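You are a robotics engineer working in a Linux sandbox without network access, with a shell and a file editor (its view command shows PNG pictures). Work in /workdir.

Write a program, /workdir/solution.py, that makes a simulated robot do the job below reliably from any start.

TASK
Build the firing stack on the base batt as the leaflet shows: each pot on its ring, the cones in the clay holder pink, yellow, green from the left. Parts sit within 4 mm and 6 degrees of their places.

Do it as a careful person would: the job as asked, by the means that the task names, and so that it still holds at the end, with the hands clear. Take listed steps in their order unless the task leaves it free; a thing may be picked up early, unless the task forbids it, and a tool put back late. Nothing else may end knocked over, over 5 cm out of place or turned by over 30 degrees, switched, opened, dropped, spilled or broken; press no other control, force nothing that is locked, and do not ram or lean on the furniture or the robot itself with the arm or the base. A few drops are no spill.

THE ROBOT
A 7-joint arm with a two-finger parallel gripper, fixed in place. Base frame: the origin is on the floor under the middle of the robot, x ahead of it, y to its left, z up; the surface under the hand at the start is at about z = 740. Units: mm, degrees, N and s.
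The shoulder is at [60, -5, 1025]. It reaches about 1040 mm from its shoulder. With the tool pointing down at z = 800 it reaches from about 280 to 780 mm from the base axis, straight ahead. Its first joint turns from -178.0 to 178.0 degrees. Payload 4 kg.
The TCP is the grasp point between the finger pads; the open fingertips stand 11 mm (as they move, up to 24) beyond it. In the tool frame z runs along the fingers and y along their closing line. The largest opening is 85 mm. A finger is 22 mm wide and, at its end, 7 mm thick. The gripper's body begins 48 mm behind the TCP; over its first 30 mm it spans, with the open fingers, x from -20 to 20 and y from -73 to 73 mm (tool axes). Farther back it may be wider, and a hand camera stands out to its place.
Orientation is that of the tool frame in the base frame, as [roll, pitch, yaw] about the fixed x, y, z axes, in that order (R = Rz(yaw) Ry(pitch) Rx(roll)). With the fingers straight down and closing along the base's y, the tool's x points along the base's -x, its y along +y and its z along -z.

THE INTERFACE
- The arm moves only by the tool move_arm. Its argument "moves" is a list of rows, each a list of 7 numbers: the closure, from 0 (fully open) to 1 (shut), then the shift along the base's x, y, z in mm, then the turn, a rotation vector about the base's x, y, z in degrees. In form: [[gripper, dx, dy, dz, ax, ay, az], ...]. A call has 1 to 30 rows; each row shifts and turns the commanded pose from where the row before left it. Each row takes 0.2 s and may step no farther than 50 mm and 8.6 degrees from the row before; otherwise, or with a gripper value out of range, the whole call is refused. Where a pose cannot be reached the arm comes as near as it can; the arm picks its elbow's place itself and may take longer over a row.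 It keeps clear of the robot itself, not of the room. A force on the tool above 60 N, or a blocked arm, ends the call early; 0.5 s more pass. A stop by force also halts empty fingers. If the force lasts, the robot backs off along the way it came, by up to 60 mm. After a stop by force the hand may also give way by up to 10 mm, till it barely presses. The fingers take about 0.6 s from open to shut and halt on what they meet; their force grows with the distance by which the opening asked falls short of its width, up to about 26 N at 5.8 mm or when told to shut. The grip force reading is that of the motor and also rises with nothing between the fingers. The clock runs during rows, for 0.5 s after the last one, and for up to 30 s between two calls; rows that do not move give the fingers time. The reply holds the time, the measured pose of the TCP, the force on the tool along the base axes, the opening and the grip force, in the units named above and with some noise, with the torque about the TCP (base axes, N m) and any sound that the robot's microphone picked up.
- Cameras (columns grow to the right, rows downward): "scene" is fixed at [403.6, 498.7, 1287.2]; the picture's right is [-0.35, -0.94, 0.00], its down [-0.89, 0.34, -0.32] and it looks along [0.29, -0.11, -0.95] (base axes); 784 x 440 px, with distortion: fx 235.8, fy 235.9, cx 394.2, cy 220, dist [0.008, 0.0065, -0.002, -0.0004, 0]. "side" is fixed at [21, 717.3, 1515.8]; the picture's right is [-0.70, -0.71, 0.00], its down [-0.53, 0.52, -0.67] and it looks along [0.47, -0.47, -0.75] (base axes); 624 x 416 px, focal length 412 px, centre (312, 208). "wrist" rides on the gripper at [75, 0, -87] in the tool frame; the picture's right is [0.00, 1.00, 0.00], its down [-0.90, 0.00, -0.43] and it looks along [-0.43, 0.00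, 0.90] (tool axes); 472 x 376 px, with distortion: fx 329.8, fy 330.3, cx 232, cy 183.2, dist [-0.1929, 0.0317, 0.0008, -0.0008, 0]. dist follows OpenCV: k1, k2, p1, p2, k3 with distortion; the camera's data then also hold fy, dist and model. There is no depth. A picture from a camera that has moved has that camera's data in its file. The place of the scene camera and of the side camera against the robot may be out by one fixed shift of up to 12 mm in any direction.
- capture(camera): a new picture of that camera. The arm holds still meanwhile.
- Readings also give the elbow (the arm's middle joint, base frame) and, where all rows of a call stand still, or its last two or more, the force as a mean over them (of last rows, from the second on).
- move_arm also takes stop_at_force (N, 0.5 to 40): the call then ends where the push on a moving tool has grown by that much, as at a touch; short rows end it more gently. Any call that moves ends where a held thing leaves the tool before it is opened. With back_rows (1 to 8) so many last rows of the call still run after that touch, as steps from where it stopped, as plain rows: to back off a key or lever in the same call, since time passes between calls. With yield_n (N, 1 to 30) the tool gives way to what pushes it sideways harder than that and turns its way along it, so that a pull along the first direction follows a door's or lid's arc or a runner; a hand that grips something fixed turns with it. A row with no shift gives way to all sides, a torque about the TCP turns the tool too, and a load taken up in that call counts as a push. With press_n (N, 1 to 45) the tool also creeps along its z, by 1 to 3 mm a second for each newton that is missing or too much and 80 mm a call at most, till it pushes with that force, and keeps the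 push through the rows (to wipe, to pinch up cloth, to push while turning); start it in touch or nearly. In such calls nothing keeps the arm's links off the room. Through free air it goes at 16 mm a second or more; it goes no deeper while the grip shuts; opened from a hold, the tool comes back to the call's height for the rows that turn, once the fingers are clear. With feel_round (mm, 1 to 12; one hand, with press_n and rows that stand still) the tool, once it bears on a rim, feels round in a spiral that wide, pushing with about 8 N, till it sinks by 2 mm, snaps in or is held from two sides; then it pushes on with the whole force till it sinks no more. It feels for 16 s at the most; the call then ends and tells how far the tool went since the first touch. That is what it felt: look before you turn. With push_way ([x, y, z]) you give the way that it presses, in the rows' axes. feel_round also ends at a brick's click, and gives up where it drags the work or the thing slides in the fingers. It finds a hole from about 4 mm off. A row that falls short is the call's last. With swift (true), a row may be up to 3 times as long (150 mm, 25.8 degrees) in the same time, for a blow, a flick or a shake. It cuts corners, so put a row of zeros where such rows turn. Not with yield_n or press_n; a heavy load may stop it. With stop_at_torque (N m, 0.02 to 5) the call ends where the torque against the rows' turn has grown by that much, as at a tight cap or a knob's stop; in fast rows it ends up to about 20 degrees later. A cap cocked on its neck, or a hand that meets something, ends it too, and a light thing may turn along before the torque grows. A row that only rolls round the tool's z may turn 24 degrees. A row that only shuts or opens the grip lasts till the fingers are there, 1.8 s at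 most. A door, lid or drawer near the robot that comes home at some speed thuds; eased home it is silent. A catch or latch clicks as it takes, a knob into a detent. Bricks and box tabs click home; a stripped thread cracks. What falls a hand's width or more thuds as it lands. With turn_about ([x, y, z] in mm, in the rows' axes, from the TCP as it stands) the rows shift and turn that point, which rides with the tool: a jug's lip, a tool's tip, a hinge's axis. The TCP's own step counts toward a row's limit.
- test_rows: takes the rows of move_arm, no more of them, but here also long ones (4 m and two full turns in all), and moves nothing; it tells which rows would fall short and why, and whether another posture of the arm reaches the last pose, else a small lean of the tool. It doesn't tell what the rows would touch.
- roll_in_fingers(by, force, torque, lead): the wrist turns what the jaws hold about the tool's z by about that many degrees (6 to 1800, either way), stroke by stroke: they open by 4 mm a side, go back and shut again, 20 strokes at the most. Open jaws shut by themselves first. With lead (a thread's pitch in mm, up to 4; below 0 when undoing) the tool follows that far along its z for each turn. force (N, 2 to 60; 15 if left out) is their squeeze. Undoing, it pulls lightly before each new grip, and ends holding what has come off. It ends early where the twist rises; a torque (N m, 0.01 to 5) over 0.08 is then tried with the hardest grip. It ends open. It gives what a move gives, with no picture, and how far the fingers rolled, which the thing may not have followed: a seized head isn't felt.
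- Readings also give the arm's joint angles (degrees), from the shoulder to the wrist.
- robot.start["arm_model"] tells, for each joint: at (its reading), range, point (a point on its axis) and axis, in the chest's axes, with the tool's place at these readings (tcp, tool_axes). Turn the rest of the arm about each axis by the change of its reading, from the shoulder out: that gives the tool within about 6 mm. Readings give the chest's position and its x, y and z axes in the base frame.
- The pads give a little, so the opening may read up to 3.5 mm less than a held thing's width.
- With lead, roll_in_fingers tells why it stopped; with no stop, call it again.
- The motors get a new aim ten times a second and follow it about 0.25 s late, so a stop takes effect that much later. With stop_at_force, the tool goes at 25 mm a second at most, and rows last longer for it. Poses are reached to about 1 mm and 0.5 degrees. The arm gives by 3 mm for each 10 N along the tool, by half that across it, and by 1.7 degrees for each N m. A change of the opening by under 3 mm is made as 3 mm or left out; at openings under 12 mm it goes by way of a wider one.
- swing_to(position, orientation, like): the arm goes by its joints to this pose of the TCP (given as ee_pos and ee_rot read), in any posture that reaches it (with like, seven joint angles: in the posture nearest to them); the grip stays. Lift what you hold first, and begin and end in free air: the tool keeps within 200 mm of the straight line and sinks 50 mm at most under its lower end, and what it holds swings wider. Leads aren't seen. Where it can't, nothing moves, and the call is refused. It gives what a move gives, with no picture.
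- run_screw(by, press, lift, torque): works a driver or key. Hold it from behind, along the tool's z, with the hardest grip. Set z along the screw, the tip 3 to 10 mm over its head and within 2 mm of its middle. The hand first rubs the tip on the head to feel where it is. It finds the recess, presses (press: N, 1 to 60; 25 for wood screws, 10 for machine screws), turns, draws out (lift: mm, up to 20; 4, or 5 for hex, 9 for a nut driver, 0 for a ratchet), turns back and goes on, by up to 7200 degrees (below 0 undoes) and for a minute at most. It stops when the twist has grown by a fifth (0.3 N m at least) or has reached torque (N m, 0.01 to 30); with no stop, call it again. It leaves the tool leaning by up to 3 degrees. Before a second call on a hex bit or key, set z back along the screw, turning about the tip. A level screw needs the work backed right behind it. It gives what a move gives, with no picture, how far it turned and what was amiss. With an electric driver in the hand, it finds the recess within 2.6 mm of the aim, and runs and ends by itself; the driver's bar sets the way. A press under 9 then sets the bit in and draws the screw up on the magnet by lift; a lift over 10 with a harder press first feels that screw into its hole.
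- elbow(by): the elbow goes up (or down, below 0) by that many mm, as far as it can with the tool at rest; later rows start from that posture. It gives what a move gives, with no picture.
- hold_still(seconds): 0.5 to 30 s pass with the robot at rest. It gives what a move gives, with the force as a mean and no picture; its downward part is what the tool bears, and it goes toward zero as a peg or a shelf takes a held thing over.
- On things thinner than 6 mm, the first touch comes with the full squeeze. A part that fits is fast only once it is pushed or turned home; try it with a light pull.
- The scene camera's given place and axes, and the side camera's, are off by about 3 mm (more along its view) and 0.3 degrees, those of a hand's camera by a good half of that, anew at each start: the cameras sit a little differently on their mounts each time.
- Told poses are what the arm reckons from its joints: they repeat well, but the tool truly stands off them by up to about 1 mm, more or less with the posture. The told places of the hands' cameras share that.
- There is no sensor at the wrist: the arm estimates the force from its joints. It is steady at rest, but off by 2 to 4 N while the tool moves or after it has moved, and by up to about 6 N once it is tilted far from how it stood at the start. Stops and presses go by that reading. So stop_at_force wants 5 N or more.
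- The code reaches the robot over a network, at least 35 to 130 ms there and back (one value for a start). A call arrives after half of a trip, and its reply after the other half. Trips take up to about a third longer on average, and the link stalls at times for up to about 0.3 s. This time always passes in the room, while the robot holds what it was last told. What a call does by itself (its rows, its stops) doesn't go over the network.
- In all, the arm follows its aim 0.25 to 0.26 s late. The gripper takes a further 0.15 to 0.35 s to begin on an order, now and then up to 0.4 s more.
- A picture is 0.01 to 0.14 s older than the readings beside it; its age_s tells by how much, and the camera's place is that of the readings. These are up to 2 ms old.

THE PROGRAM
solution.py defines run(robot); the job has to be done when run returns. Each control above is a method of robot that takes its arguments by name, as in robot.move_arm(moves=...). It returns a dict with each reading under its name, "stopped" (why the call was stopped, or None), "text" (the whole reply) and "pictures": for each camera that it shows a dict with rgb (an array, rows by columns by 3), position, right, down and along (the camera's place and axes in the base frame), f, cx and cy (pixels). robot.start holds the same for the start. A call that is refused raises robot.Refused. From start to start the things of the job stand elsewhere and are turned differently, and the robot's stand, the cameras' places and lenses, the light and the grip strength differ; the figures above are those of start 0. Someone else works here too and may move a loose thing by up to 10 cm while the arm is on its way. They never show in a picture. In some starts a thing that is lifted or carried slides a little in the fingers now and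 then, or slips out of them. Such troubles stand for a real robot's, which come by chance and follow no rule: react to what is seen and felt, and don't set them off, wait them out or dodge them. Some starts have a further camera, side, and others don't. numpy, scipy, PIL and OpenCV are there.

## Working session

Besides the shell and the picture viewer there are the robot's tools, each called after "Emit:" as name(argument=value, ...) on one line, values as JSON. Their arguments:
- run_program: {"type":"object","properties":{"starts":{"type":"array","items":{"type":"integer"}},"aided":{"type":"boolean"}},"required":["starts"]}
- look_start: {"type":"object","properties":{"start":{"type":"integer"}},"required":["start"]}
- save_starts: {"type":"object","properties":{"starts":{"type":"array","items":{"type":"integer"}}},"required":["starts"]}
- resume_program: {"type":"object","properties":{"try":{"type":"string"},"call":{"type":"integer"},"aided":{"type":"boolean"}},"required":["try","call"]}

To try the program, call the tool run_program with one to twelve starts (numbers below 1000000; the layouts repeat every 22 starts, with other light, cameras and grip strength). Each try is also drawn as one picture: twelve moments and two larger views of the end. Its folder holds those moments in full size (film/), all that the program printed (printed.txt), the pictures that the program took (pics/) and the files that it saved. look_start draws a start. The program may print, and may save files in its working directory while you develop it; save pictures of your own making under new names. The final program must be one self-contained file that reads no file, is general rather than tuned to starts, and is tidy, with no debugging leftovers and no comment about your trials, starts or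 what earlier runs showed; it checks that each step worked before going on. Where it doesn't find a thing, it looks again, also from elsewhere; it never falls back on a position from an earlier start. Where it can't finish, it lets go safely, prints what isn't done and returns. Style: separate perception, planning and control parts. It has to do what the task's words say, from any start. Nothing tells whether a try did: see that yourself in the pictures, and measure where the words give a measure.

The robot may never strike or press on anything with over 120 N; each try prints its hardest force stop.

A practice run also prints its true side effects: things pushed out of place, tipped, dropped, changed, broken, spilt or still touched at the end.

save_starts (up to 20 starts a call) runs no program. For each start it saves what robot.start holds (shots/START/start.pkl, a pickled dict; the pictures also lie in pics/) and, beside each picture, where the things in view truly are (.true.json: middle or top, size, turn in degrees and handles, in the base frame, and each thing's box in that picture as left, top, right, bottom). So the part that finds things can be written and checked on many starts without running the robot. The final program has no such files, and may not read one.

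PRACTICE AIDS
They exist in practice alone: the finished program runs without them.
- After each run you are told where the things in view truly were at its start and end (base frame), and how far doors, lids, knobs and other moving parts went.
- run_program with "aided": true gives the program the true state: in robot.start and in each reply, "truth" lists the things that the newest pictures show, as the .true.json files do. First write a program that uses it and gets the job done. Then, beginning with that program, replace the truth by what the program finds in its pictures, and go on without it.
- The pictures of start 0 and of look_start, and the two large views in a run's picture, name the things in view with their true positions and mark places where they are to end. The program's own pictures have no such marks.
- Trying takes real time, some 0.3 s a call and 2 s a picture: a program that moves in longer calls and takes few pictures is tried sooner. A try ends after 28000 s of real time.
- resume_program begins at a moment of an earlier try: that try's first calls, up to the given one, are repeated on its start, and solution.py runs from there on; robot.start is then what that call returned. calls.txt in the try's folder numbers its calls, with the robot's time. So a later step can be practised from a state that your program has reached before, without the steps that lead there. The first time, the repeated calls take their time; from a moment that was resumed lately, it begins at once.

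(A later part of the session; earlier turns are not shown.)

```bash
cd /workdir; cat src/c_yfind.py src/d_kinematics.py
```

```text
# ======================================================================================
# Perception: finding and following parts
# ======================================================================================

# How far a fit may shift (x, y, z) and turn (about x, y, z) a part, as standard deviations.
RESTING = (10, 10, 0.3, 0.1, 0.1, 10)
ASKEW = (10, 10, 6, 8, 8, 10)
SETTLED = (1.5, 1.5, 0.3, 0.05, 0.05, 1.5)
GRIPPED = (2, 2, 0.2, 0.7, 0.7, 5)
IN_HAND = (1, 1, 0.6, 1.5, 1.5, 3)
KNOCKED = (4, 4, 4, 6, 6, 6)
SET_DOWN = (3, 3, 1.5, 1, 1, 5)

# The share of a part's edges that a picture shows where the part is, and where it is not.
CERTAIN, CLEAR, CONFIRMED, GONE = 0.55, 0.45, 0.33, 0.22

# By a part's symmetry: the turn after which its patch of colour repeats, and the turns that its edges then decide.
SEARCH_TURNS = {0: (0, [0]), 120: (0, range(0, 120, 15)), 180: (180, [-3, 0, 3]),
                360: (180, [-3, 0, 3, 177, 180, 183]), "fallen": (180, range(0, 360, 6))}
LEANINGS = [np.zeros(3)] + [lean * heading(yaw) for lean in (15, 30, 45) for yaw in range(0, 360, 1800 // (lean + 25))]


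def section(shape, attitude, height, ticks):
    """Which cells of a level grid lie inside the shape at this height."""
    cells = np.stack(np.meshgrid(ticks, ticks, [height]), -1)[:, :, 0]
    return shape.gap(apply(inverse(attitude), cells)) < 0


class ColourMap:
    """Pictures laid over a level grid, to find where a colour fills a part's volume."""

    def __init__(self, views, table, middle, reach, cell):
        self.views, self.cell = views, cell
        self.corner, self.size = np.array(middle[:2]) - reach, int(2 * reach / cell)
        self.bare = self.depth(self.layer([view.wood for view in views], table) > 0.5)
        self.on_table = self.depth(self.depth(self.bare < 10) < 140) > 115

    def depth(self, cells):
        """How far inside the marked area each cell lies."""
        return np.minimum(cv2.distanceTransform(cells.astype(np.uint8), cv2.DIST_L2, 3), self.size) * self.cell

    def layer(self, images, height):
        """The mean, over each cell, of what the images show at this height."""
        total, count = np.zeros((2, self.size, self.size), np.float32)
        grid = np.array([[self.cell, 0, self.corner[0]], [0, self.cell, self.corner[1]], [0, 0, height], [0, 0, 1]])
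        flags = cv2.INTER_LINEAR | cv2.WARP_INVERSE_MAP
        for view, image in zip(self.views, images):
            mapping = view.lens @ inverse(view.camera)[:3] @ grid
            total += cv2.warpPerspective(image * view.free, mapping, total.shape, flags=flags)
            count += cv2.warpPerspective(view.free, mapping, total.shape, flags=flags)
        return total / (count + 0.01)

    def bare_spots(self, radius):
        """The middles of patches of bare table."""
        return self.corner + np.argwhere(self.bare[::10, ::10] > radius)[:, ::-1] * 10 * self.cell

    def candidates(self, kind, attitude, floor, period):
        """The likeliest poses, with their scores, of a part that rests in this attitude at this height."""
        shape = kind.shape
        surface = apply(attitude, shape.surface)
        half = int((np.linalg.norm(surface[:, :2], axis=1).max() + 12) / self.cell)
        ticks = np.arange(-half, half + 1) * self.cell
        heights = np.arange(surface[:, 2].max() - 0.5, surface[:, 2].min(), -2.0)
        areas = np.array([section(shape, attitude, height, ticks).sum() for height in heights])
        heights = heights[np.argmax(areas > 0.3 * areas.max())::9][:3]
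        images = [view.likeness(kind) for view in self.views]
        layers = [self.layer(images, floor + height) for height in heights]
        yaws = np.arange(0, period, np.clip(500 / half / self.cell, 4, 30)) if period else np.zeros(1)
        best, best_yaw = np.zeros((2, self.size, self.size), np.float32)
        for yaw in yaws:
            sections = [section(shape, upright(0, 0, 0, yaw) @ attitude, height, ticks) for height in heights]
            distance = self.depth(~sections[0])
            surround = (distance > 4) & (distance < 12)
            score = np.mean([cv2.filter2D(layer, -1, inside / np.float32(max(inside.sum(), 1)))
                             for layer, inside in zip(layers, sections)], axis=0)
            score -= cv2.filter2D(layers[0], -1, surround / np.float32(surround.sum()))
            best_yaw[score > best] = yaw
            best = np.maximum(best, score * self.on_table)
        while best.max() > 0.08:
            row, column = np.unravel_index(best.argmax(), best.shape)
            x, y = self.corner + np.array([column, row]) * self.cell
            yield float(best[row, column]), upright(x, y, floor, best_yaw[row, column]) @ attitude
            cv2.circle(best, (int(column), int(row)), int(max(0.7 * shape.radius, 16) / self.cell), 0, -1)


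def best_views(views, part, count=4):
    """The views that show most of a part from nearest by."""
    points = part.surface[::7]
    worth = [view.shows(view.project(points)).mean() ** 2 / np.linalg.norm(view.camera[:3, 3] - part.middle)
             for view in views]
    return [views[i] for i in np.argsort(worth)[::-1][:count] if worth[i] > 0.25 * max(worth)]


def overlap(part, other):
    """Whether a part would lie in another or in its stand, or would swallow it."""
    points = apply(part.pose, part.kind.shape.core)
    if other.kind.raised:
        points[:, 2] = np.maximum(points[:, 2], other.middle[2])
    swallowed = part.kind.shape.solids[0].gap(apply(inverse(part.pose) @ other.pose, other.kind.shape.core)) < 0
    return np.mean(other.gap(points) < 0) > 0.1 or swallowed.mean() > 0.5


class Scene:
    """The table, the parts that have been found on it, and where they are."""

    def __init__(self):
        self.eye = Eye(CAMERA_MOUNT)
        self.table = TABLE_HEIGHT
        self.parts = []
        self.spots = []  # where the table is bare, or will be once the parts are stacked

    def learn_table(self, view):
        """Takes the warmest colour that fills a good part of any view for that of the table."""
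        self.eye.table_warmth = max(self.eye.table_warmth, float(np.percentile(view.warmth[view.free > 0], 80)))

    def colour_map(self, views, middle, reach=700):
        return ColourMap(views, self.table, middle, reach, 2.5 if reach > 400 else 2.0)

    def lacking(self):
        kinds = list(LOOSE_THINGS)
        for part in self.parts:
            if part.kind in kinds:
                kinds.remove(part.kind)
        return kinds

    def forget(self, part):
        self.parts = [other for other in self.parts if other is not part]

    def has_room(self, part, ignored=None):
        if part.surface[:, 2].min() < self.table - 5:
            return False
        return not any(overlap(part, other) for other in self.parts if other is not ignored)

    def guesses(self, kind, colours, count, floor, tilt=0, plate=None):
        """Parts that may rest at this height and tilt, each with measures of how well colour and edges agree."""
        period, turns = SEARCH_TURNS["fallen" if tilt % 180 else kind.period]
        reach, found = 4 + kind.shape.radius / 15 + (6 if tilt else 0), []
        for colour, guess in colours.candidates(kind, kind.resting(tilt), floor, period):
            part = Part(kind, guess)
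            borne = plate is None or plate.gap(np.append(part.middle[:2], floor)) < 13
            views = best_views(colours.views, part) if borne and self.has_room(part) else []
            if views:
                slide_search(part, views, self.parts, reach, turns)
                found.append((colour, refine([part], views, self.parts, RESTING), part))
            if len(found) == count:
                break
        return found

    def plates(self, views):
        """What may be the batt, likeliest first."""
        colours = self.colour_map(views, np.mean([view.tool[:3, 3] for view in views], 0))
        guesses = sorted(self.guesses(BATT, colours, 6, self.table), key=lambda guess: -guess[0] * guess[1])
        return [part for _, _, part in guesses[:3]]

    def adopt_batt(self, plate, views):
        """Calibrates the camera on a plate. Returns the batt, unless a shelf explains the views better."""
        rivals = [Part(kind, plate.pose @ upright(0, 0, 0, turn)) for kind in (BATT, SHELF) for turn in (0, 180)]
        best = max(rivals, key=lambda rival: calibrate(rival, views, self.eye))
        if calibrate(best, views, self.eye) < CERTAIN:
            self.eye.mount, self.eye.zoom = CAMERA_MOUNT, 1.0
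        elif best.kind is BATT:
            self.parts, self.table = [best], best.pose[2, 3]
            return best
        return None

    def discover(self, kinds, colours):
        """Adds one upright part for each of these kinds that the pictures show, and the stand under a shelf."""
        for kind in dict.fromkeys(kinds):
            wanted = kinds.count(kind)
            guesses = self.guesses(kind, colours, wanted + 4, self.table + kind.raised)
            for colour, support, part in sorted(guesses, key=lambda guess: -guess[0] * guess[1]):
                if wanted and colour * support > 0.12 and self.has_room(part):
                    self.parts.append(part)
                    if kind is SHELF:
                        self.parts.append(Part(STAND, shifted(part.pose, -kind.raised * UP)))
                    wanted -= 1

    def floors(self, kind):
        """The heights at which a part may have come to rest, each with the plate that would have to bear it."""
        if kind is SHELF:
            top = max(part.surface[:, 2].max() for part in self.parts)
            return [(height, None) for height in np.arange(self.table, top + 1, kind.raised)]
        return [(self.table, None)] + [(plate.pose[2, 3] + plate.kind.shape.solids[0].z[-1], plate)
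                                       for plate in self.parts if plate.kind in (BATT, SHELF)]

    def tipped_off(self, shelf, views):
        """Fits, with their supports, of a shelf that has tipped off the stack and leans against it."""
        outward = shelf.middle - next(part for part in self.parts if part.kind is BATT).middle
        azimuth = np.degrees(np.arctan2(outward[1], outward[0]))
        for lean, swerve, out, aside in itertools.product((22, 44), (-30, 0, 30), (0, 35, 70), (-20, 20)):
            shift = out * heading(azimuth) + aside * heading(azimuth + 90)
            trial = Part(SHELF, turned(shelf.pose, shelf.middle, lean * heading(azimuth + swerve + 90)))
            trial.pose = shifted(trial.pose, shift + (self.table - trial.surface[:, 2].min()) * UP)
            slide_search(trial, views, self.parts, 14, (-8, 0, 8))
            yield refine([trial], views, self.parts, ASKEW, wide_reaches(SHELF_SHAPE)), trial

    def search(self, lost, colours):
        """Poses, best first, for a lost part that may stand, lie or lean anywhere."""
        kind, found = lost.kind, []
        for (floor, plate), tilt in itertools.product(self.floors(kind), (0, *kind.tips)):
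            for colour, support, part in self.guesses(kind, colours, 2 if plate else 7, floor, tilt, plate):
                if colour * support > 0.05:
                    nearness = 1 / (1 + np.linalg.norm((part.middle - lost.middle)[:2]) / 400)
                    found.append((np.sqrt(colour) * support * nearness, part))
        if kind is SHELF:
            views = best_views(colours.views, Part(kind, upright(*lost.middle[:2], self.table)), 3)
            found += [fit for fit in self.tipped_off(lost, views or colours.views) if fit[0] > CLEAR]
        distinct = []
        for _, part in sorted(found, key=lambda entry: -entry[0]):
            alike = [other.middle for other in distinct if other.fallen == part.fallen]
            if all(np.linalg.norm(part.middle - middle) > 0.4 * kind.shape.radius for middle in alike):
                distinct.append(part)
        return [part.pose for part in distinct]

    def track(self, part, views, spreads, reach=0.0, turns=(0,), axes=np.eye(3)[:2]):
        """Follows a part from where it was last known; it stays there unless the views confirm the fit."""
        others = [other for other in self.parts if other is not part]
        best = Part(part.kind, part.pose)
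        support = refine([best], views, others, spreads)
        if reach:
            searched = Part(part.kind, part.pose)
            slide_search(searched, views, others, reach, turns, axes)
            rival = refine([searched], views, others, spreads)
            if rival > support + 0.02:
                best, support = searched, rival
        if support > CONFIRMED:
            part.pose = best.pose
        return support

    def track_held(self, part, view, narrowing):
        """Follows a part in the fingers, where it may have slid down, swung about their closing line or twisted.

        A cone tapers, so it cannot have slid farther than the narrowing of the grip allows.
        """
        pads, line = apply(view.tool, (0, 0, finger_reach(30) - 5)), view.tool[:3, 1]
        down, origin, cone = unit(line * line[2] - UP), part.pose, part.kind in CONES
        slides = np.arange(0, np.clip(5 * narrowing + 0.5, 0.5, 7) if cone else 22, 1.5)
        ways = list(itertools.product(slides, range(-24, 25, 2)))
        oddness, others = 0.004 * np.abs(ways).sum(1), [other for other in self.parts if other is not part]
        best = (refine([part], [view], others, IN_HAND), part.pose)
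        for twist in (0, 10, -10, 20, -20) if cone else (0,):
            part.pose = origin @ upright(0, 0, 0, twist)
            traces = traces_of(part, [view], others)
            if not traces or best[0] > 0.65:
                break
            poses = np.array([turned(shifted(part.pose, slide * down), pads, swing * line) for slide, swing in ways])
            for way in np.argsort(oddness / 2 - traces[0].contrasts(poses) / len(traces[0]))[:4]:
                part.pose = poses[way]
                support = refine([part], [view], others, IN_HAND) - oddness[way] - 0.002 * abs(twist)
                best = max(best, (support, part.pose), key=lambda fit: fit[0])
        part.pose = best[1] if best[0] > CONFIRMED else origin
        if best[0] <= CONFIRMED and not cone:
            self.track(part, [view], KNOCKED, 14, range(-24, 25, 6), view.tool[:3, [2, 0]].T)
        return best[0]

    def examine(self, part, views):
        """Fits a part that may be turned otherwise than guessed, or lean. Returns the support."""
        others = [other for other in self.parts if other is not part]
        weight = apply(part.pose, part.kind.shape.core.mean(0))
        starts = [part.pose]
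        if part.fallen or part.kind.period == 360:
            starts.append(turned(part.pose, weight, 180 * UP))
        if part.fallen and 180 in part.kind.tips:
            starts += [upright(*weight[:2], part.surface[:, 2].min()) @ part.kind.resting(tilt) for tilt in (0, 180)]
        turns = range(-45, 61, 15) if part.kind in CONES and not part.fallen else range(-10, 11, 5)
        best = (0.0, part.pose)
        for lean, start in itertools.product(LEANINGS, starts):
            if lean.any() and best[0] > CERTAIN:
                break
            trial = Part(part.kind, turned(start, weight, lean))
            slide_search(trial, views, others, 14, turns if part.kind.period or part.fallen or lean.any() else (0,))
            fits = [] if lean.any() else [(refine([trial], views, others, RESTING), trial.pose)]
            support = refine([trial], views, others, ASKEW, wide_reaches(part.kind.shape))
            fits += [(support - (0.15 if lean.any() else 0.1), trial.pose)] if self.has_room(trial, part) else []
            best = max([best, *fits], key=lambda fit: fit[0])
        support, part.pose = best
        return support if self.has_colour(part, views) else 0.0

    def track_together(self, group, views):
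        """Follows a part on the table and all that it bears. Returns False if the views show that they are gone."""
        foot = group[0].pose
        for part in group:
            part.pose = upright(*foot[:2, 3], self.table, yaw_of(foot)) @ inverse(foot) @ part.pose
        if sum(len(trace) for part in group for trace in traces_of(part, views, self.parts)) < 150:
            return True
        before = [part.pose for part in group]
        support = refine(group, views, self.parts, SETTLED, (5, 3, 2, 1.5))
        if support < CONFIRMED:
            for part, earlier in zip(group, before):
                part.pose = earlier
        return support > GONE

    def has_colour(self, part, views):
        return any(trace.tinted() > 0.25 for trace in traces_of(part, views, self.parts))

    def plain_views(self, part, views):
        """The views that show nearly all of a part from near by."""
        near = [view for view in views if np.linalg.norm(part.middle - view.camera[:3, 3]) < 340]
        return [trace.view for trace in traces_of(part, near, self.parts) if len(trace) > max(30, 0.7 * trace.whole)]

    def is_gone(self, part, view):
        """Whether the view should show the part plainly, and does not."""
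        return bool(self.plain_views(part, [view])) and self.track(part, [view], RESTING, 4) < GONE
# ======================================================================================
# Planning: the arm
# ======================================================================================

TOOL_DOWN = np.diag([-1.0, 1.0, -1.0, 1.0])
UPPER_ARM, FOREARM, WRIST_TO_TCP = 420.8, 314.4, 309.0


def tool_pose(position, yaw, lean=0.0):
    """The fingers point down, the camera looks toward `yaw`; a lean raises the camera's side."""
    return upright(*position, yaw) @ pose(turn=(0, lean, 0)) @ TOOL_DOWN


class Kinematics:
    """What the arm reaches with its elbow up, and paths that swing round its shoulder."""

    def __init__(self, start):
        foot, shoulder = start["arm_model"]["point"][:2]
        self.shoulder = np.array(start["chest position"]) + (foot[0], foot[1], shoulder[2])

    def polar(self, tool):
        """Azimuth, radius, height, spin (0..360, 180 in the wrist's middle) and lean of a pose."""
        offset = tool[:3, 3] - self.shoulder
        azimuth = np.degrees(np.arctan2(offset[1], offset[0]))
        local = upright(0, 0, 0, -azimuth) @ tool @ TOOL_DOWN
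        lean = unit(np.cross(UP, local[:3, 2])) * tilt_of(local)
        spin = yaw_of(pose(turn=-lean) @ local) % 360
        return np.array([azimuth, np.hypot(*offset[:2]), tool[2, 3], spin, *lean[:2]])

    def from_polar(self, azimuth, radius, height, spin, lean_x=0.0, lean_y=0.0):
        base = upright(*self.shoulder[:2], 0, azimuth)
        return base @ pose((radius, 0, height), (lean_x, lean_y, 0)) @ tool_pose((0, 0, 0), spin)

    def posture(self, tool):
        """The distance from shoulder to wrist, the wrist's bend and its roll."""
        along = tool[:3, 2]
        wrist = tool[:3, 3] - WRIST_TO_TCP * along - self.shoulder
        span = np.linalg.norm(wrist)
        cosine = (span ** 2 + FOREARM ** 2 - UPPER_ARM ** 2) / (2 * span * FOREARM)
        slope = np.arcsin(wrist[2] / span) - np.arccos(np.clip(cosine, -1, 1))
        outward = unit(wrist * (1, 1, 0))
        forearm = outward * np.cos(slope) + UP * np.sin(slope)
        hinge = unit(np.cross(along, forearm))
        bend = angle_between(forearm, along) * np.sign(np.dot(hinge, np.cross(outward, UP)))
        return span, bend, np.degrees(np.arctan2(-hinge @ tool[:3, 0], hinge @ tool[:3, 1]))

    def strain(self, tool):
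        """Zero for an easy pose, about one near the arm's limits, infinite beyond them."""
        span, bend, roll = self.posture(tool)
        spin = self.polar(tool)[3] - 180
        if not 290 < span < 722 or not 8 < bend < 112 or max(abs(roll), abs(spin)) > 158:
            return np.inf
        beyond = ((span - 680) / 40, (330 - span) / 40, (28 - bend) / 15, (max(abs(roll), abs(spin)) - 110) / 35)
        return float(np.sum(np.maximum(beyond, 0) ** 2))

    def drawn_in(self, tool):
        """The pose, drawn toward the shoulder until the arm reaches it."""
        outward = unit((tool[:3, 3] - self.shoulder) * (1, 1, 0))
        for _ in range(60):
            if self.posture(tool)[0] < 722:
                break
            tool = shifted(tool, -4 * outward)
        return tool

    def swing(self, start, end, spin=None):
        """Poses from start to end round the shoulder; `spin` tells how far the wrist is wound."""
        first, last = self.polar(start), self.polar(end)
        if spin is not None:
            first[3] = spin + wrap(first[3] - spin)
        return [self.from_polar(*(first + (last - first) * k)) for k in np.linspace(0, 1, 25)]
```

```bash
cd /workdir; cat src/e_planner.py src/f_arm.py
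```

```text
# ======================================================================================
# Planning: grasps, routes and viewpoints
# ======================================================================================

APPROACH = 65.0       # how far before a grasp the hand stops to look
LIFT = 28.0           # how far a part goes straight up or down over its place
RELEASE_PLAY = 9.0    # by how much the fingers open to let go
DRAGS = (35.0, 80.0)  # how far a part may be slid away from what hems it in
LEANS = (0, 12, 22, 32, 42, 52)
SIDE_LEANS = (45, 38, 52, 60, 75, 90, 110, 122, 135)
LEDGES = [(-100, 10, 16, -90), (100, 10, 16, 90), (-50, 75, 16, 180), (50, 75, 16, 180),
          (-100, 50, 16, -90), (100, 50, 16, 90)]


def hand_points(opening):
    return np.vstack([*finger_links(round(opening)), HAND_BODY])


def pad_points(opening):
    return np.vstack(finger_links(round(opening))[:2])


def backed(tool, distance):
    return shifted(tool, -distance * tool[:3, 2])


def grip_on(kind, height, yaw, lean, roll=0.0):
    """The tool in the part's frame, with the pads across its axis and their lowest corners at `height`."""
    bite = min(12.0, (kind.shape.height - height) / 2)
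    tool = tool_pose((0, 0, 0), yaw, lean) @ pose(turn=(roll, 0, 0))
    tool = backed(tool, finger_reach(kind.grip_width) - bite)
    return shifted(tool, (height - apply(tool, pad_points(kind.grip_width))[:, 2].min()) * UP)


def standing_grips(kind):
    ways = itertools.product(enumerate(kind.grip_heights), kind.grip_yaws, LEANS, kind.grip_rolls)
    for (rank, height), yaw, lean, roll in ways:
        yield 0.8 * rank + (lean / 25) ** 2 + (roll / 5) ** 2, grip_on(kind, height, yaw, lean, roll), kind.grip_width


def side_grips(part):
    """Grips across a round part that lies, with the fingertips just off the ground or just under its axis."""
    kind = part.kind
    levels = part.surface[:, 2].min() + 2.5, part.middle[2] - 7
    ways = itertools.product(enumerate((0.55, 0.4, 0.7)), enumerate(levels), SIDE_LEANS, (1, -1))
    for (rank, share), (shallow, level), lean, side in ways:
        grip = tool_pose((0, 0, share * kind.shape.height), 90 * side, lean * side)
        tool = part.pose @ grip
        lack = max(level - apply(tool, pad_points(kind.grip_width))[:, 2].min(), 0)
        yield 0.4 * rank + 2 * shallow + abs(lean - 45) / 30, backed(grip, lack / max(-tool[2, 2], 0.1)), kind.grip_width


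def end_grips(kind, depth):
    """Grips on both ends of a part that lies, with the fingertips this far under its axis."""
    length = kind.shape.height
    for side, lean in itertools.product((1, -1), (0, 20, -20, 40, -40)):
        from_above = tool_pose((0, -depth, length / 2), 90, 90) @ pose(turn=(0, 0, 90 * side))
        corner = pose((11 * np.sign(lean), 0, -finger_reach(length)))
        yield 3 + (lean / 25) ** 2, from_above @ pose(turn=(0, lean, 0)) @ corner, length


def tip_grips(kind):
    """Grips on a lying cone's tip. Pads slide off its slopes, so the tip has to jut out over a ledge."""
    for side, lean in itertools.product((1, -1), SIDE_LEANS):
        yield abs(lean - 45) / 30, grip_on(kind, kind.shape.height / 2 + 4, 90 * side, lean * side), 13.0


def grips_on(part):
    """The grips on a part that come from above, as (cost of the style, grip, width), plainest first."""
    kind = part.kind
    if not part.fallen:
        grips = standing_grips(kind)
    elif kind in CONES:
        grips = [*tip_grips(kind), *end_grips(kind, 0.3)]
    else:
        grips = [*side_grips(part), *(end_grips(kind, 9) if kind in (VASE, SHORT_PROP) else ())]
    return sorted((entry for entry in grips if (part.pose @ entry[1])[2, 2] < -0.4), key=lambda entry: entry[0])


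@dataclass
class Grasp:
    grip: np.ndarray  # the tool's pose in the part's frame
    width: float      # of the part between the pads; 0 if the shut fingers only bear on it
    opening: float    # of the fingers on their way in
    goal: np.ndarray  # where the part is set down
    cost: float
    stopover: bool = False


class Planner:
    def __init__(self, kinematics, scene):
        self.arm, self.scene = kinematics, scene
        self.failed = []  # poses of the tool that did not work out

    def clearance(self, points, ignored=(), horizon=30.0):
        """The least distance from these points to any part."""
        least, low, high = horizon, points.min(0), points.max(0)
        for part in self.scene.parts:
            shape = part.kind.shape
            if part in ignored or np.linalg.norm(part.middle - np.clip(part.middle, low, high)) > shape.bound + least:
                continue
            local = apply(inverse(part.pose), points)
            local = local[((local > shape.box[0] - least) & (local < shape.box[1] + least)).all(1)]
            if len(local):
                least = min(least, shape.gap(local).min())
        return least

    def hand_cost(self, part, place, grip, opening, rise):
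        """Zero where the hand easily comes, sees and goes; infinite where it cannot reach or would touch."""
        tool, shape = place @ grip, part.kind.shape
        strain = max(self.arm.strain(at) for at in (tool, shifted(tool, rise * UP), backed(tool, APPROACH)))
        hand = apply(tool, hand_points(opening))
        if strain == np.inf or hand[:, 2].min() < self.scene.table + 0.4:
            return np.inf
        way = np.vstack([hand - tool[:3, 2] * back for back in (0, 12, 30, APPROACH)])
        room = min(self.clearance(way, (part,)), 4 * (hand[:, 2].min() - self.scene.table) + 1.5)
        if room < 1.5 or shape.gap(apply(inverse(place), way)).min() < 0.8:
            return np.inf
        middle = apply(place, shape.middle)
        sights = np.vstack([np.linspace(apply(backed(tool, back), CAMERA_MOUNT[:3, 3]), middle, 30)[:-3]
                            for back in (0, APPROACH)])
        blind = self.clearance(sights, (part,), 5) < 2
        failures = sum(np.linalg.norm(tool[:3, 3] - other[:3, 3]) < 15
                       and np.linalg.norm(turn_of(tool @ inverse(other))) < 20 for other in self.failed)
        return strain + (max(12 - room, 0) / 5) ** 2 + self.overhang(hand, middle, shape) + 3 * blind + 4 * failures

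    def overhang(self, hand, middle, shape):
        """A cost for reaching out beyond a far part, where the leaflet leans."""
        outward = (middle - self.arm.shoulder) * (1, 1, 0)
        beyond = ((hand - middle) @ unit(outward) - 0.58 * (hand[:, 2] - self.scene.table)).max() - shape.radius
        return (max(beyond - 10, 0) / 15) ** 2 if np.linalg.norm(outward) > 600 else 0.0

    def grasp(self, part, start, goals):
        """The best grasp by which the part can be both taken at `start` and set down at one of the goals, or None."""
        best, places = Grasp(None, 0, 0, None, np.inf), {}
        for style, grip, width in grips_on(Part(part.kind, start)):
            if style >= best.cost:
                break
            openings = [min(width + play, FULL_OPENING) for play in ((10,) if part.kind is SHELF else (22, 11))]
            pick, opening = min((self.hand_cost(part, start, grip, opening, LIFT) + 0.7 * rank, opening)
                                for rank, opening in enumerate(openings))
            spin = self.arm.polar(start @ grip)[3]
            for goal in goals if style + pick < best.cost else ():
                key = tuple((goal @ grip).round(2).flat)
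                if key not in places:
                    places[key] = (self.hand_cost(part, goal, grip, width + RELEASE_PLAY, 2 * LIFT),
                                   self.arm.polar(goal @ grip)[3])
                place, final_spin = places[key]
                cost = style + pick + place + abs(spin - final_spin) / 400 + abs(spin - 180) / 600
                if cost < best.cost:
                    best = Grasp(grip, width, opening, goal, cost)
        return best if best.cost < np.inf else None

    def rests_on_table(self, part, attitude):
        """For a few free spots of the table, roomy and near ones first, the poses of a part in this attitude."""
        ranked, chosen = [], []
        for spot in (np.append(spot, self.scene.table) for spot in self.scene.spots):
            radius = np.linalg.norm((spot - self.arm.shoulder)[:2])
            room = self.clearance(np.linspace(spot, spot + 30 * UP, 5), (part,), 85) if 420 < radius < 780 else 0
            if room > 55:
                ranked.append(((room < 85, np.linalg.norm(spot - part.middle) + 5 * (max(radius, 680) - room)), spot))
        for _, spot in sorted(ranked, key=lambda entry: entry[0]):
            if len(chosen) < 5 and all(np.linalg.norm(spot - other) > 70 for other in chosen):
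                chosen.append(spot)
        return [[upright(*spot, yaw) @ attitude for yaw in range(0, 360, 15)] for spot in chosen]

    def rests_on_ledges(self, part):
        """For each free stretch of the batt's rim, the pose in which a lying part's tip juts out over it."""
        rests = [batt.pose @ upright(*ledge) @ part.kind.resting(part.kind.tips[0])
                 for batt in self.scene.parts if batt.kind is BATT for ledge in LEDGES]
        return [[rest] for rest in rests if self.scene.has_room(Part(part.kind, rest))]

    def rests_on_stands(self, shelf):
        """The shelf's pose on each stand that nothing else lies on."""
        rests = [shifted(stand.pose, SHELF.raised * UP) for stand in self.scene.parts if stand.kind is STAND]
        return [[rest] for rest in rests if self.scene.has_room(Part(SHELF, rest), shelf)]

    def stopover(self, part, places, goals):
        """The best grasp that sets the part aside at one of the places, from where it can go on to one of the goals."""
        options = []
        for rests in filter(lambda rests: self.grasp(part, part.pose, rests), places):
            alike = not part.kind.period and tilt_of(rests[0]) < 1
            following = [self.grasp(part, rest, goals or [rest]) for rest in rests[:1 if alike else None]]
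            costs = np.resize([grasp.cost if grasp else np.inf for grasp in following], len(rests))
            grasp = self.grasp(part, part.pose, [rest for rest, cost in zip(rests, costs) if cost < costs.min() + 1.5])
            if grasp:
                options.append(replace(grasp, cost=grasp.cost + costs.min(), stopover=True))
                if options[-1].cost < 12:
                    break
        return min(options, key=lambda option: option.cost, default=None)

    def turning_move(self, part):
        """The grasp that lays a fallen part down where it can be stood up. One on its head is tried from all sides."""
        kind, on_head = part.kind, tilt_of(part.pose) > 150
        lying = kind.resting(kind.tips[0] if on_head else tilt_of(part.pose))
        places = self.rests_on_ledges(part) if kind in CONES else self.rests_on_table(part, lying)
        standing = [rest for rests in self.rests_on_table(part, np.eye(4))[:2] for rest in rests[::2]]
        for twin in kind.twins(part.pose)[::3] if on_head else [part.pose]:
            part.pose = twin
            grasp = self.stopover(part, places, standing)
            if grasp:
                return grasp
        return None

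    def dragging_move(self, part):
        """Where the shut fingers bear on a lying part, to slide it toward bare table and away from its neighbours."""
        points = part.surface
        crown = points[points[:, 2] > points[:, 2].max() - 2].mean(0)
        below = [part] + [other for other in self.scene.parts if other.middle[2] < points[:, 2].min()]
        ways = [np.append(way, 0) for way in sorted(self.scene.spots - crown[:2], key=np.linalg.norm)[:60]]
        for length in DRAGS:
            shift = max((length * unit(way) for way in ways), default=np.zeros(3),
                        key=lambda shift: sum(self.clearance(points + k * shift, below) for k in (0.2, 0.5, 1)))
            if self.clearance(points + shift, below) > self.clearance(points, below) + 8:
                break
        else:
            return None
        goal, options = shifted(part.pose, shift), []
        for yaw, lean in itertools.product(range(0, 360, 15), LEANS[:3]):
            grip = inverse(part.pose) @ backed(tool_pose(crown, yaw, lean), finger_reach(0) + 4)
            cost = sum(self.hand_cost(part, place, grip, 0, LIFT) for place in (part.pose, goal)) + lean / 5
            options.append(Grasp(grip, 0, 0, goal, cost, stopover=True))
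        return min((option for option in options if option.cost < np.inf), key=lambda option: option.cost, default=None)

    def next_move(self, part, goal):
        """The grasp that brings a part to its goal; failing that, or with no goal, one that moves it aside."""
        goals = [] if goal is None else part.kind.twins(goal)
        grasp = self.grasp(part, part.pose, goals) if goals and not part.fallen else None
        if not grasp:
            places = self.rests_on_stands(part) if part.kind is SHELF else self.rests_on_table(part, np.eye(4))
            grasp = self.stopover(part, places, goals)
        if not grasp and part.fallen:
            grasp = self.turning_move(part) or self.dragging_move(part)
        return grasp

    def route(self, start, end, spin, opening, load=None):
        """Legs that lead up, round the shoulder and down, over all that stands in between."""
        body = hand_points(opening)[::3]
        if load:
            body = np.vstack([body, apply(inverse(start), load.surface[::2])])

        def room(poses):
            clouds = [apply(tool, body) for tool in poses]
            return min(min(self.clearance(cloud, (load,), 22), cloud[:, 2].min() - self.scene.table) for cloud in clouds)

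        needed, best = min(room([start, end]), 21) - 1, (-np.inf, None)
        needed_across = needed if np.linalg.norm(start[:2, 3] - end[:2, 3]) < 25 else 20
        swing = self.arm.swing(start, end, spin)
        for height in np.arange(min(start[2, 3], end[2, 3]), self.scene.table + 380, 20):
            raised = [self.arm.drawn_in(shifted(tool, max(height - tool[2, 3], 0) * UP)) for tool in swing]
            legs = [[self.arm.drawn_in(between(start, raised[0], k)) for k in (0.25, 0.5, 0.75, 1)], raised[1:],
                    [self.arm.drawn_in(between(raised[-1], end, k)) for k in (0.25, 0.5, 0.75)] + [end]]
            slack = min(room(legs[0] + legs[2]) - needed, room(legs[1]) - needed_across)
            best = max(best, (slack, legs), key=lambda entry: entry[0])
            if slack >= 0:
                break
        return best[1] or [[start], swing[1:]]

    def viewpoint(self, target, distance, spin, tilt=0.0):
        """A pose from which the camera has the target in the free part of its picture."""
        azimuth = self.arm.polar(tool_pose(target, 0))[0]
        sight = CAMERA_MOUNT[:3, 3] + distance * unit(np.array([-0.3, 0, 1]))
        options = []
        for lean in (0, 10, 20, 30, 40, 50, -10, -20):
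            tool = self.arm.from_polar(azimuth, 0, 0, spin, 0, -lean) @ pose(turn=(0, -tilt, 0))
            tool[:3, 3] = target - tool[:3, :3] @ sight
            while self.clearance(apply(tool, hand_points(FULL_OPENING))) < 25:
                tool = shifted(tool, 10 * UP)
            options.append((self.arm.strain(tool) + abs(lean) / 40, tool))
        return self.arm.drawn_in(min(options, key=lambda option: option[0])[1])
# ======================================================================================
# Control: moving the arm
# ======================================================================================

def paced(path, step, turn):
    """Poses along a path, one for each row, that start and end gently."""
    legs = [max(np.linalg.norm(b[:3, 3] - a[:3, 3]) / step, np.linalg.norm(turn_of(b @ inverse(a))) / turn, 1e-6)
            for a, b in zip(path, path[1:])]
    marks = np.concatenate([[0], np.cumsum(legs)])
    if marks[-1] < 1e-3:
        return []
    count = int(np.ceil(marks[-1] + min(marks[-1], 1.5)))
    speeds = np.minimum(np.minimum(np.arange(count), np.arange(count)[::-1]) + 1, 2.5) / 2.5
    while marks[-1] > speeds.sum():
        speeds = np.insert(speeds, len(speeds) // 2, 1.0)
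    places = np.interp(np.cumsum(speeds) / speeds.sum() * marks[-1], marks, np.arange(len(path)))
    legs = np.minimum(places.astype(int), len(path) - 2)
    return [between(path[leg], path[leg + 1], place - leg) for leg, place in zip(legs, places)]


class Arm:
    """Turns poses into rows, and keeps track of the commanded pose that rows start from."""

    def __init__(self, robot):
        self.robot = robot
        self.reading = robot.start
        self.aim = self.tool
        self.opening = FULL_OPENING

    @property
    def tool(self):
        turn = Rotation.from_euler("xyz", self.reading["ee_rot"], degrees=True)
        return pose(self.reading["ee_pos"], turn.as_rotvec(degrees=True))

    @property
    def width(self):
        return self.reading["width"]

    @property
    def lost_hold(self):
        return self.width < 4 or "left the tool" in (self.reading["stopped"] or "")

    @property
    def spin(self):
        return self.reading["joint angles"][6] + 180

    @property
    def bent_back(self):
        """Whether the shoulder or the wrist is bent the other way than the plans assume."""
        return min(self.reading["joint angles"][joint] for joint in (1, 5)) < -5

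    @property
    def elbow_out(self):
        return abs(self.reading["joint angles"][2]) > 55

    def send(self, poses, **options):
        """Runs one row for each pose. Returns whether the arm got through them."""
        for first in range(0, len(poses), 30):
            rows, closure = [], float(np.clip(1 - self.opening / FULL_OPENING, 0, 1))
            for target in poses[first:first + 30]:
                step = [*(target[:3, 3] - self.aim[:3, 3]), *turn_of(target @ inverse(self.aim))]
                rows.append([closure] + [round(float(value), 3) for value in step])
                self.aim = target
            self.reading = self.robot.move_arm(moves=rows, **options)
            if self.reading["stopped"] or "out of reach" in self.reading["text"]:
                self.aim = self.tool
                return False
        self.aim = between(self.aim, self.tool, 0.3)
        return True

    def follow(self, *legs, step=45.0, **options):
        """Goes along each leg, a list of poses, slowing at its end."""
        poses = [self.aim]
        for leg in legs:
            poses += paced([poses[-1], *leg], step, 8.2)
        return self.send(poses[1:] + poses[-1:], **options)

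    def swing_to(self, tool, like):
        """Goes to a pose by the joints, in the posture that is nearest to these joint angles."""
        turn = Rotation.from_matrix(tool[:3, :3]).as_euler("xyz", degrees=True)
        with contextlib.suppress(self.robot.Refused):
            self.reading = self.robot.swing_to(position=tool[:3, 3].tolist(), orientation=turn.tolist(),
                                               like=[float(angle) for angle in like])
        self.aim = self.tool

    def raise_elbow(self):
        with contextlib.suppress(self.robot.Refused):
            self.reading = self.robot.elbow(by=300)

    def set_opening(self, opening):
        self.opening = opening
        self.send([self.aim])

    def picture(self):
        return self.robot.capture(camera="wrist")["pictures"]["wrist"]
```

```bash
cd /workdir; sed -n 1,300p src/g_builder.py
```

```text
# ======================================================================================
# Control: looking round
# ======================================================================================

SWEEP_RADII, SWEEP_HEIGHT, SWEEP_STEP = (540.0, 600.0, 470.0), 350.0, 22.0
REACH = 900.0  # from the shoulder


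class Setback(Exception):
    """A try at a step failed; the step may be tried again."""


class Scout:
    """Moves the hand about, and keeps the scene up to date with its camera."""

    def __init__(self, robot):
        self.arm = Arm(robot)
        self.kinematics = Kinematics(robot.start)
        self.scene = Scene()
        self.planner = Planner(self.kinematics, self.scene)
        self.sweep_radii = itertools.cycle(SWEEP_RADII)
        self.middle = None

    def travel(self, tool, opening, load=None):
        """Goes to a pose over whatever stands in between. Returns whether the arm got there."""
        arm = self.arm
        for _ in range(2):
            if arm.bent_back:
                self.unbend()
            elif arm.elbow_out:
                arm.raise_elbow()
            legs = self.planner.route(arm.aim, tool, arm.spin, max(opening, arm.width), load)
            if opening > max(arm.opening, arm.width) + 3:
                arm.follow(legs.pop(0))
            arm.opening = opening
            if arm.follow(*legs):
                return True
            if arm.reading["stopped"]:
                break
        return False

    def unbend(self):
        """Brings the arm back to its usual posture, high over the table."""
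        arm, height = self.arm, self.scene.table + 380
        arm.follow([shifted(arm.aim, (height - arm.aim[2, 3]) * UP)])
        azimuth = self.kinematics.polar(arm.tool)[0]
        arm.swing_to(self.kinematics.from_polar(azimuth, 500, height, 180), like=(azimuth, 20, 0, 70, 0, 90, 0))

    def look(self):
        return View(self.arm.picture(), self.arm.tool, self.arm.width, self.scene.eye)

    def look_at(self, target, distance, spins, tilt=0.0):
        """Views of a place from several sides."""
        views = []
        for spin in sorted(spins, reverse=self.arm.spin > 180):
            self.travel(self.planner.viewpoint(target, distance, spin, tilt), FULL_OPENING)
            views.append(self.look())
        return views

    def sweep(self):
        """Views of the whole table: the hand swings along it, there and back, looking ahead."""
        from_polar, table, radius = self.kinematics.from_polar, self.scene.table, next(self.sweep_radii)
        azimuth = home = self.kinematics.polar(self.arm.tool if self.middle is None else tool_pose(self.middle, 0))[0]
        way, views = (1 if self.arm.spin < 180 else -1), []
        for turns in range(3):
            while turns < 2 or (home - azimuth) * way > SWEEP_STEP / 2:
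                self.travel(from_polar(azimuth, radius, table + SWEEP_HEIGHT, 180 - 90 * way), FULL_OPENING)
                views.append(self.look())
                if self.middle is None:
                    self.scene.learn_table(views[-1])
                ahead = np.array([from_polar(azimuth + way * angle, far, table, 0)[:3, 3]
                                  for angle in (14, 18, 22, 26) for far in range(400, 800, 25)])
                following = azimuth + way * SWEEP_STEP
                if views[-1].table_share(ahead) < 0.25 or abs(following - home) > 135 or abs(following) > 160:
                    break
                azimuth = following
            way = -way
        return views

    def find_batt(self):
        """Returns the batt and the views of the table in which it was found."""
        self.scene.learn_table(self.look())
        for _ in SWEEP_RADII:
            views = self.sweep()
            for plate in self.scene.plates(views):
                close = self.look_at(plate.middle, 240, (85, 180, 275))
                batt = self.scene.adopt_batt(plate, close + best_views(views, plate))
                if batt:
                    return batt, views + close
        raise Setback("the batt was not found")

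    def survey(self):
        """Finds the batt, on which the camera is calibrated, and all other parts. Returns the batt."""
        scene = self.scene
        batt, views = self.find_batt()
        self.middle = batt.middle
        colours = scene.colour_map(views, self.middle)
        scene.discover(scene.lacking(), colours)
        if scene.lacking():
            scene.discover(scene.lacking(), scene.colour_map(self.sweep(), self.middle))
        scene.spots = np.vstack([colours.bare_spots(45)] + [part.middle[:2] for part in scene.parts])
        return batt

    def verify(self, lost, guesses):
        """Takes a close look at the first few poses that a lost part may have. Returns the best support and pose."""
        scene, kind, best = self.scene, lost.kind, (0.0, None)
        likely = [guess for guess in guesses
                  if self.kinematics.polar(guess)[1] < REACH or np.linalg.norm((guess - lost.pose)[:2, 3]) < 130]
        for guess in likely[:3]:
            part = Part(kind, guess)
            scene.parts.append(part)
            views = self.look_at(part.middle, 190 + kind.shape.bound, (120, 240))
            scene.forget(part)
            best = max(best, (scene.examine(part, views), part.pose), key=lambda fit: fit[0])
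            if best[0] > CERTAIN:
                break
        return best

    def find_again(self, part, goal=None):
        """Looks for a part at its goal, round where it was last known, then all over. Returns whether it was found."""
        scene = self.scene
        scene.forget(part)
        spot = np.append(part.pose[:2, 3], scene.table)
        near_goal = goal is not None and agrees(part.kind, part.pose, goal, 10, 20, height=50)
        support, found = self.verify(part, [goal] if near_goal else [])
        if support < CERTAIN:
            guesses = scene.search(part, scene.colour_map(self.look_at(spot, 370, (110, 180, 250)), spot, 280))
            support, found = max((support, found), self.verify(part, guesses), key=lambda fit: fit[0])
        if support < CONFIRMED:
            support, found = self.verify(part, scene.search(part, scene.colour_map(self.sweep(), self.middle)))
        if support > CONFIRMED:
            part.pose = found
            scene.parts.append(part)
        return support > CONFIRMED


# ======================================================================================
# Control: handling one part
# ======================================================================================

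TOUCH = 6.0  # N
NUDGES = [(0, 0), (0, 0), (0.9, 0), (-0.9, 0), (0, 0.9), (0, -0.9)]


class Handler:
    """Takes parts and sets them down, and knows what the fingers hold."""

    def __init__(self, scout):
        self.scout, self.arm, self.scene, self.planner = scout, scout.arm, scout.scene, scout.planner
        self.load, self.grip, self.width, self.taken_from = None, None, 0.0, None

    def approach(self, part, goal, neighbours):
        """Brings the open hand before the part, where it has just been seen. Returns the grasp, if there is one."""
        scout, scene = self.scout, self.scene
        for _ in range(5):
            if part not in scene.parts and not scout.find_again(part, goal):
                raise Setback(f"the {part.kind.name} was not found")
            grasp, expected = self.planner.next_move(part, goal), part.pose
            if grasp is None:
                return None
            if not scout.travel(backed(expected @ grasp.grip, APPROACH), grasp.opening):
                self.planner.failed.append(expected @ grasp.grip)
                continue
            view = scout.look()
            turns = range(-50, 61, 10) if part.kind in CONES and not part.fallen else (-3, 0, 3)
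            if scene.track(part, [view], RESTING, 7, turns) < CONFIRMED or not scene.has_colour(part, [view]):
                self.planner.failed.append(expected @ grasp.grip)
                scene.forget(part)
                continue
            gone = [other for other in neighbours if other in scene.parts and scene.is_gone(other, view)]
            neighbours = [other for other in neighbours if other not in gone]
            for other in gone:
                scout.find_again(other)
            if not gone and agrees(part.kind, part.pose, expected, 4, 6):
                return grasp
        raise Setback(f"the {part.kind.name} does not stay in place")

    def give_up(self, part, grasp, reason):
        """Backs off from a part that is not as it was taken to be; it has to be looked for again."""
        self.scene.forget(part)
        self.let_go(grasp.opening)
        raise Setback(reason)

    def take(self, part, grasp):
        """Reaches for the part, looks whether it is still there, grips it and lifts it."""
        arm, scene, expected = self.arm, self.scene, part.pose
        tool = expected @ grasp.grip
        if not arm.follow([backed(tool, APPROACH - 15)], [tool], step=8, stop_at_force=TOUCH + 2):
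            self.planner.failed.append(tool)
            if np.linalg.norm(arm.tool[:3, 3] - tool[:3, 3]) > 2:
                self.give_up(part, grasp, f"the hand met something on its way to the {part.kind.name}")
        view = self.scout.look()
        gone = traces_of(part, [view], scene.parts) and scene.track(part, [view], RESTING, 4) < GONE
        if gone or not agrees(part.kind, part.pose, expected, 4, 12):
            self.give_up(part, grasp, f"the {part.kind.name} has moved")
        arm.set_opening(0)
        if abs(arm.width - grasp.width + 1) > (8 if part.fallen else 4.5):
            self.planner.failed.append(tool)
            self.give_up(part, grasp, f"the fingers missed the {part.kind.name}")
        scene.track(part, [self.scout.look()], GRIPPED, 3)
        self.load, self.grip, self.width, self.taken_from = part, inverse(part.pose) @ arm.tool, arm.width, part.pose
        arm.follow([shifted(arm.aim, LIFT * UP)], step=14)
        self.check_load()

    def check_load(self):
        """Moves the load's model along with the hand, and notices if the fingers are empty."""
        part = self.load
        part.pose = self.arm.tool @ inverse(self.grip)
        if self.arm.lost_hold:
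            self.scene.forget(part)
            self.let_go(0)
            raise Setback(f"the {part.kind.name} slipped out of the fingers")

    def let_go(self, opening):
        arm, self.load = self.arm, None
        arm.set_opening(opening)
        arm.follow([backed(arm.aim, APPROACH)], step=20)

    def carry(self, place, height):
        """Brings the load this high over a place."""
        arrived = self.scout.travel(shifted(place, height * UP) @ self.grip, 0, self.load)
        self.check_load()
        if not arrived:
            self.planner.failed.append(place @ self.grip)
            raise Setback(f"the arm did not get the {self.load.kind.name} to its place")

    def sight(self):
        """Measures how the load sits in the fingers. Returns the view."""
        self.check_load()
        view = self.scout.look()
        if self.scene.track_held(self.load, view, self.width - self.arm.width) > CLEAR:
            self.width = self.arm.width
        self.grip = inverse(self.load.pose) @ view.tool
        return view

    def tool_over(self, place, height):
        """The tool's pose that holds the load this high over a place."""
        return shifted(self.load.kind.nearest_twin(place, self.load.pose), height * UP) @ self.grip

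    def lower(self, place, height, nudge=(0, 0)):
        """Lowers the load from this height till it touches. Then it is not below its place, whatever was seen."""
        over, under = (shifted(self.tool_over(place, level), (*nudge, 0)) for level in (height, -12))
        touched = not self.arm.follow([over], [under], step=2, stop_at_force=TOUCH)
        self.check_load()
        if touched:
            self.load.pose = shifted(self.load.pose, max(place[2, 3] - self.load.pose[2, 3], 0) * UP)
            self.grip = inverse(self.load.pose) @ self.arm.tool

    def seat(self, locate, entry):
        """Lowers the load on the place that `locate` finds in a view. Returns whether it went home."""
        arm, place = self.arm, locate(self.sight())
        for nudge in NUDGES:
            for _ in range(3):
                arm.follow([self.tool_over(place, entry + 4)], step=10)
                place = locate(self.sight())
                if np.linalg.norm((self.tool_over(place, entry + 4) - arm.tool)[:3, 3]) < 1.5:
                    break
            self.lower(place, entry + 2, nudge)
            place = locate(self.sight())
            if agrees(self.load.kind, self.load.pose, place, 2.2, 4, height=max(entry / 2, 3)):
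                return True
            arm.follow([shifted(arm.aim, 5 * UP)])
        return False

    def release(self):
        """Lets go of the load and backs off. Returns a view of it."""
        self.let_go(self.arm.width + RELEASE_PLAY)
        return self.scout.look()

    def set_aside(self, place):
        """Sets the load down where nothing has to fit."""
        arm, part = self.arm, self.load
        self.carry(place, LIFT)
        self.sight()
        arm.follow([self.tool_over(place, 16)], step=10)
        self.lower(place, 16)
        self.scene.track(part, [self.release()], SET_DOWN, 4)

    def drag(self, part, grasp):
        """Bears on a part with the shut fingers and slides it along."""
        arm, tool = self.arm, part.pose @ grasp.grip
        arm.follow([backed(tool, 10)], step=10)
        arm.follow([backed(tool, -10)], step=2, stop_at_force=TOUCH)
        arm.follow([shifted(arm.aim, (grasp.goal - part.pose)[:3, 3])], step=4, press_n=TOUCH + 2)
        arm.aim, part.pose = arm.tool, grasp.goal
        self.scene.forget(part)
        self.let_go(0)

    def move_aside(self, part, grasp):
        if grasp.width:
            self.take(part, grasp)
            self.set_aside(grasp.goal)
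        else:
            self.drag(part, grasp)

    def put_back(self):
        """Frees the hand: the load goes back where it came from, or else down where it is."""
        try:
            if self.load:
                self.set_aside(self.taken_from)
```

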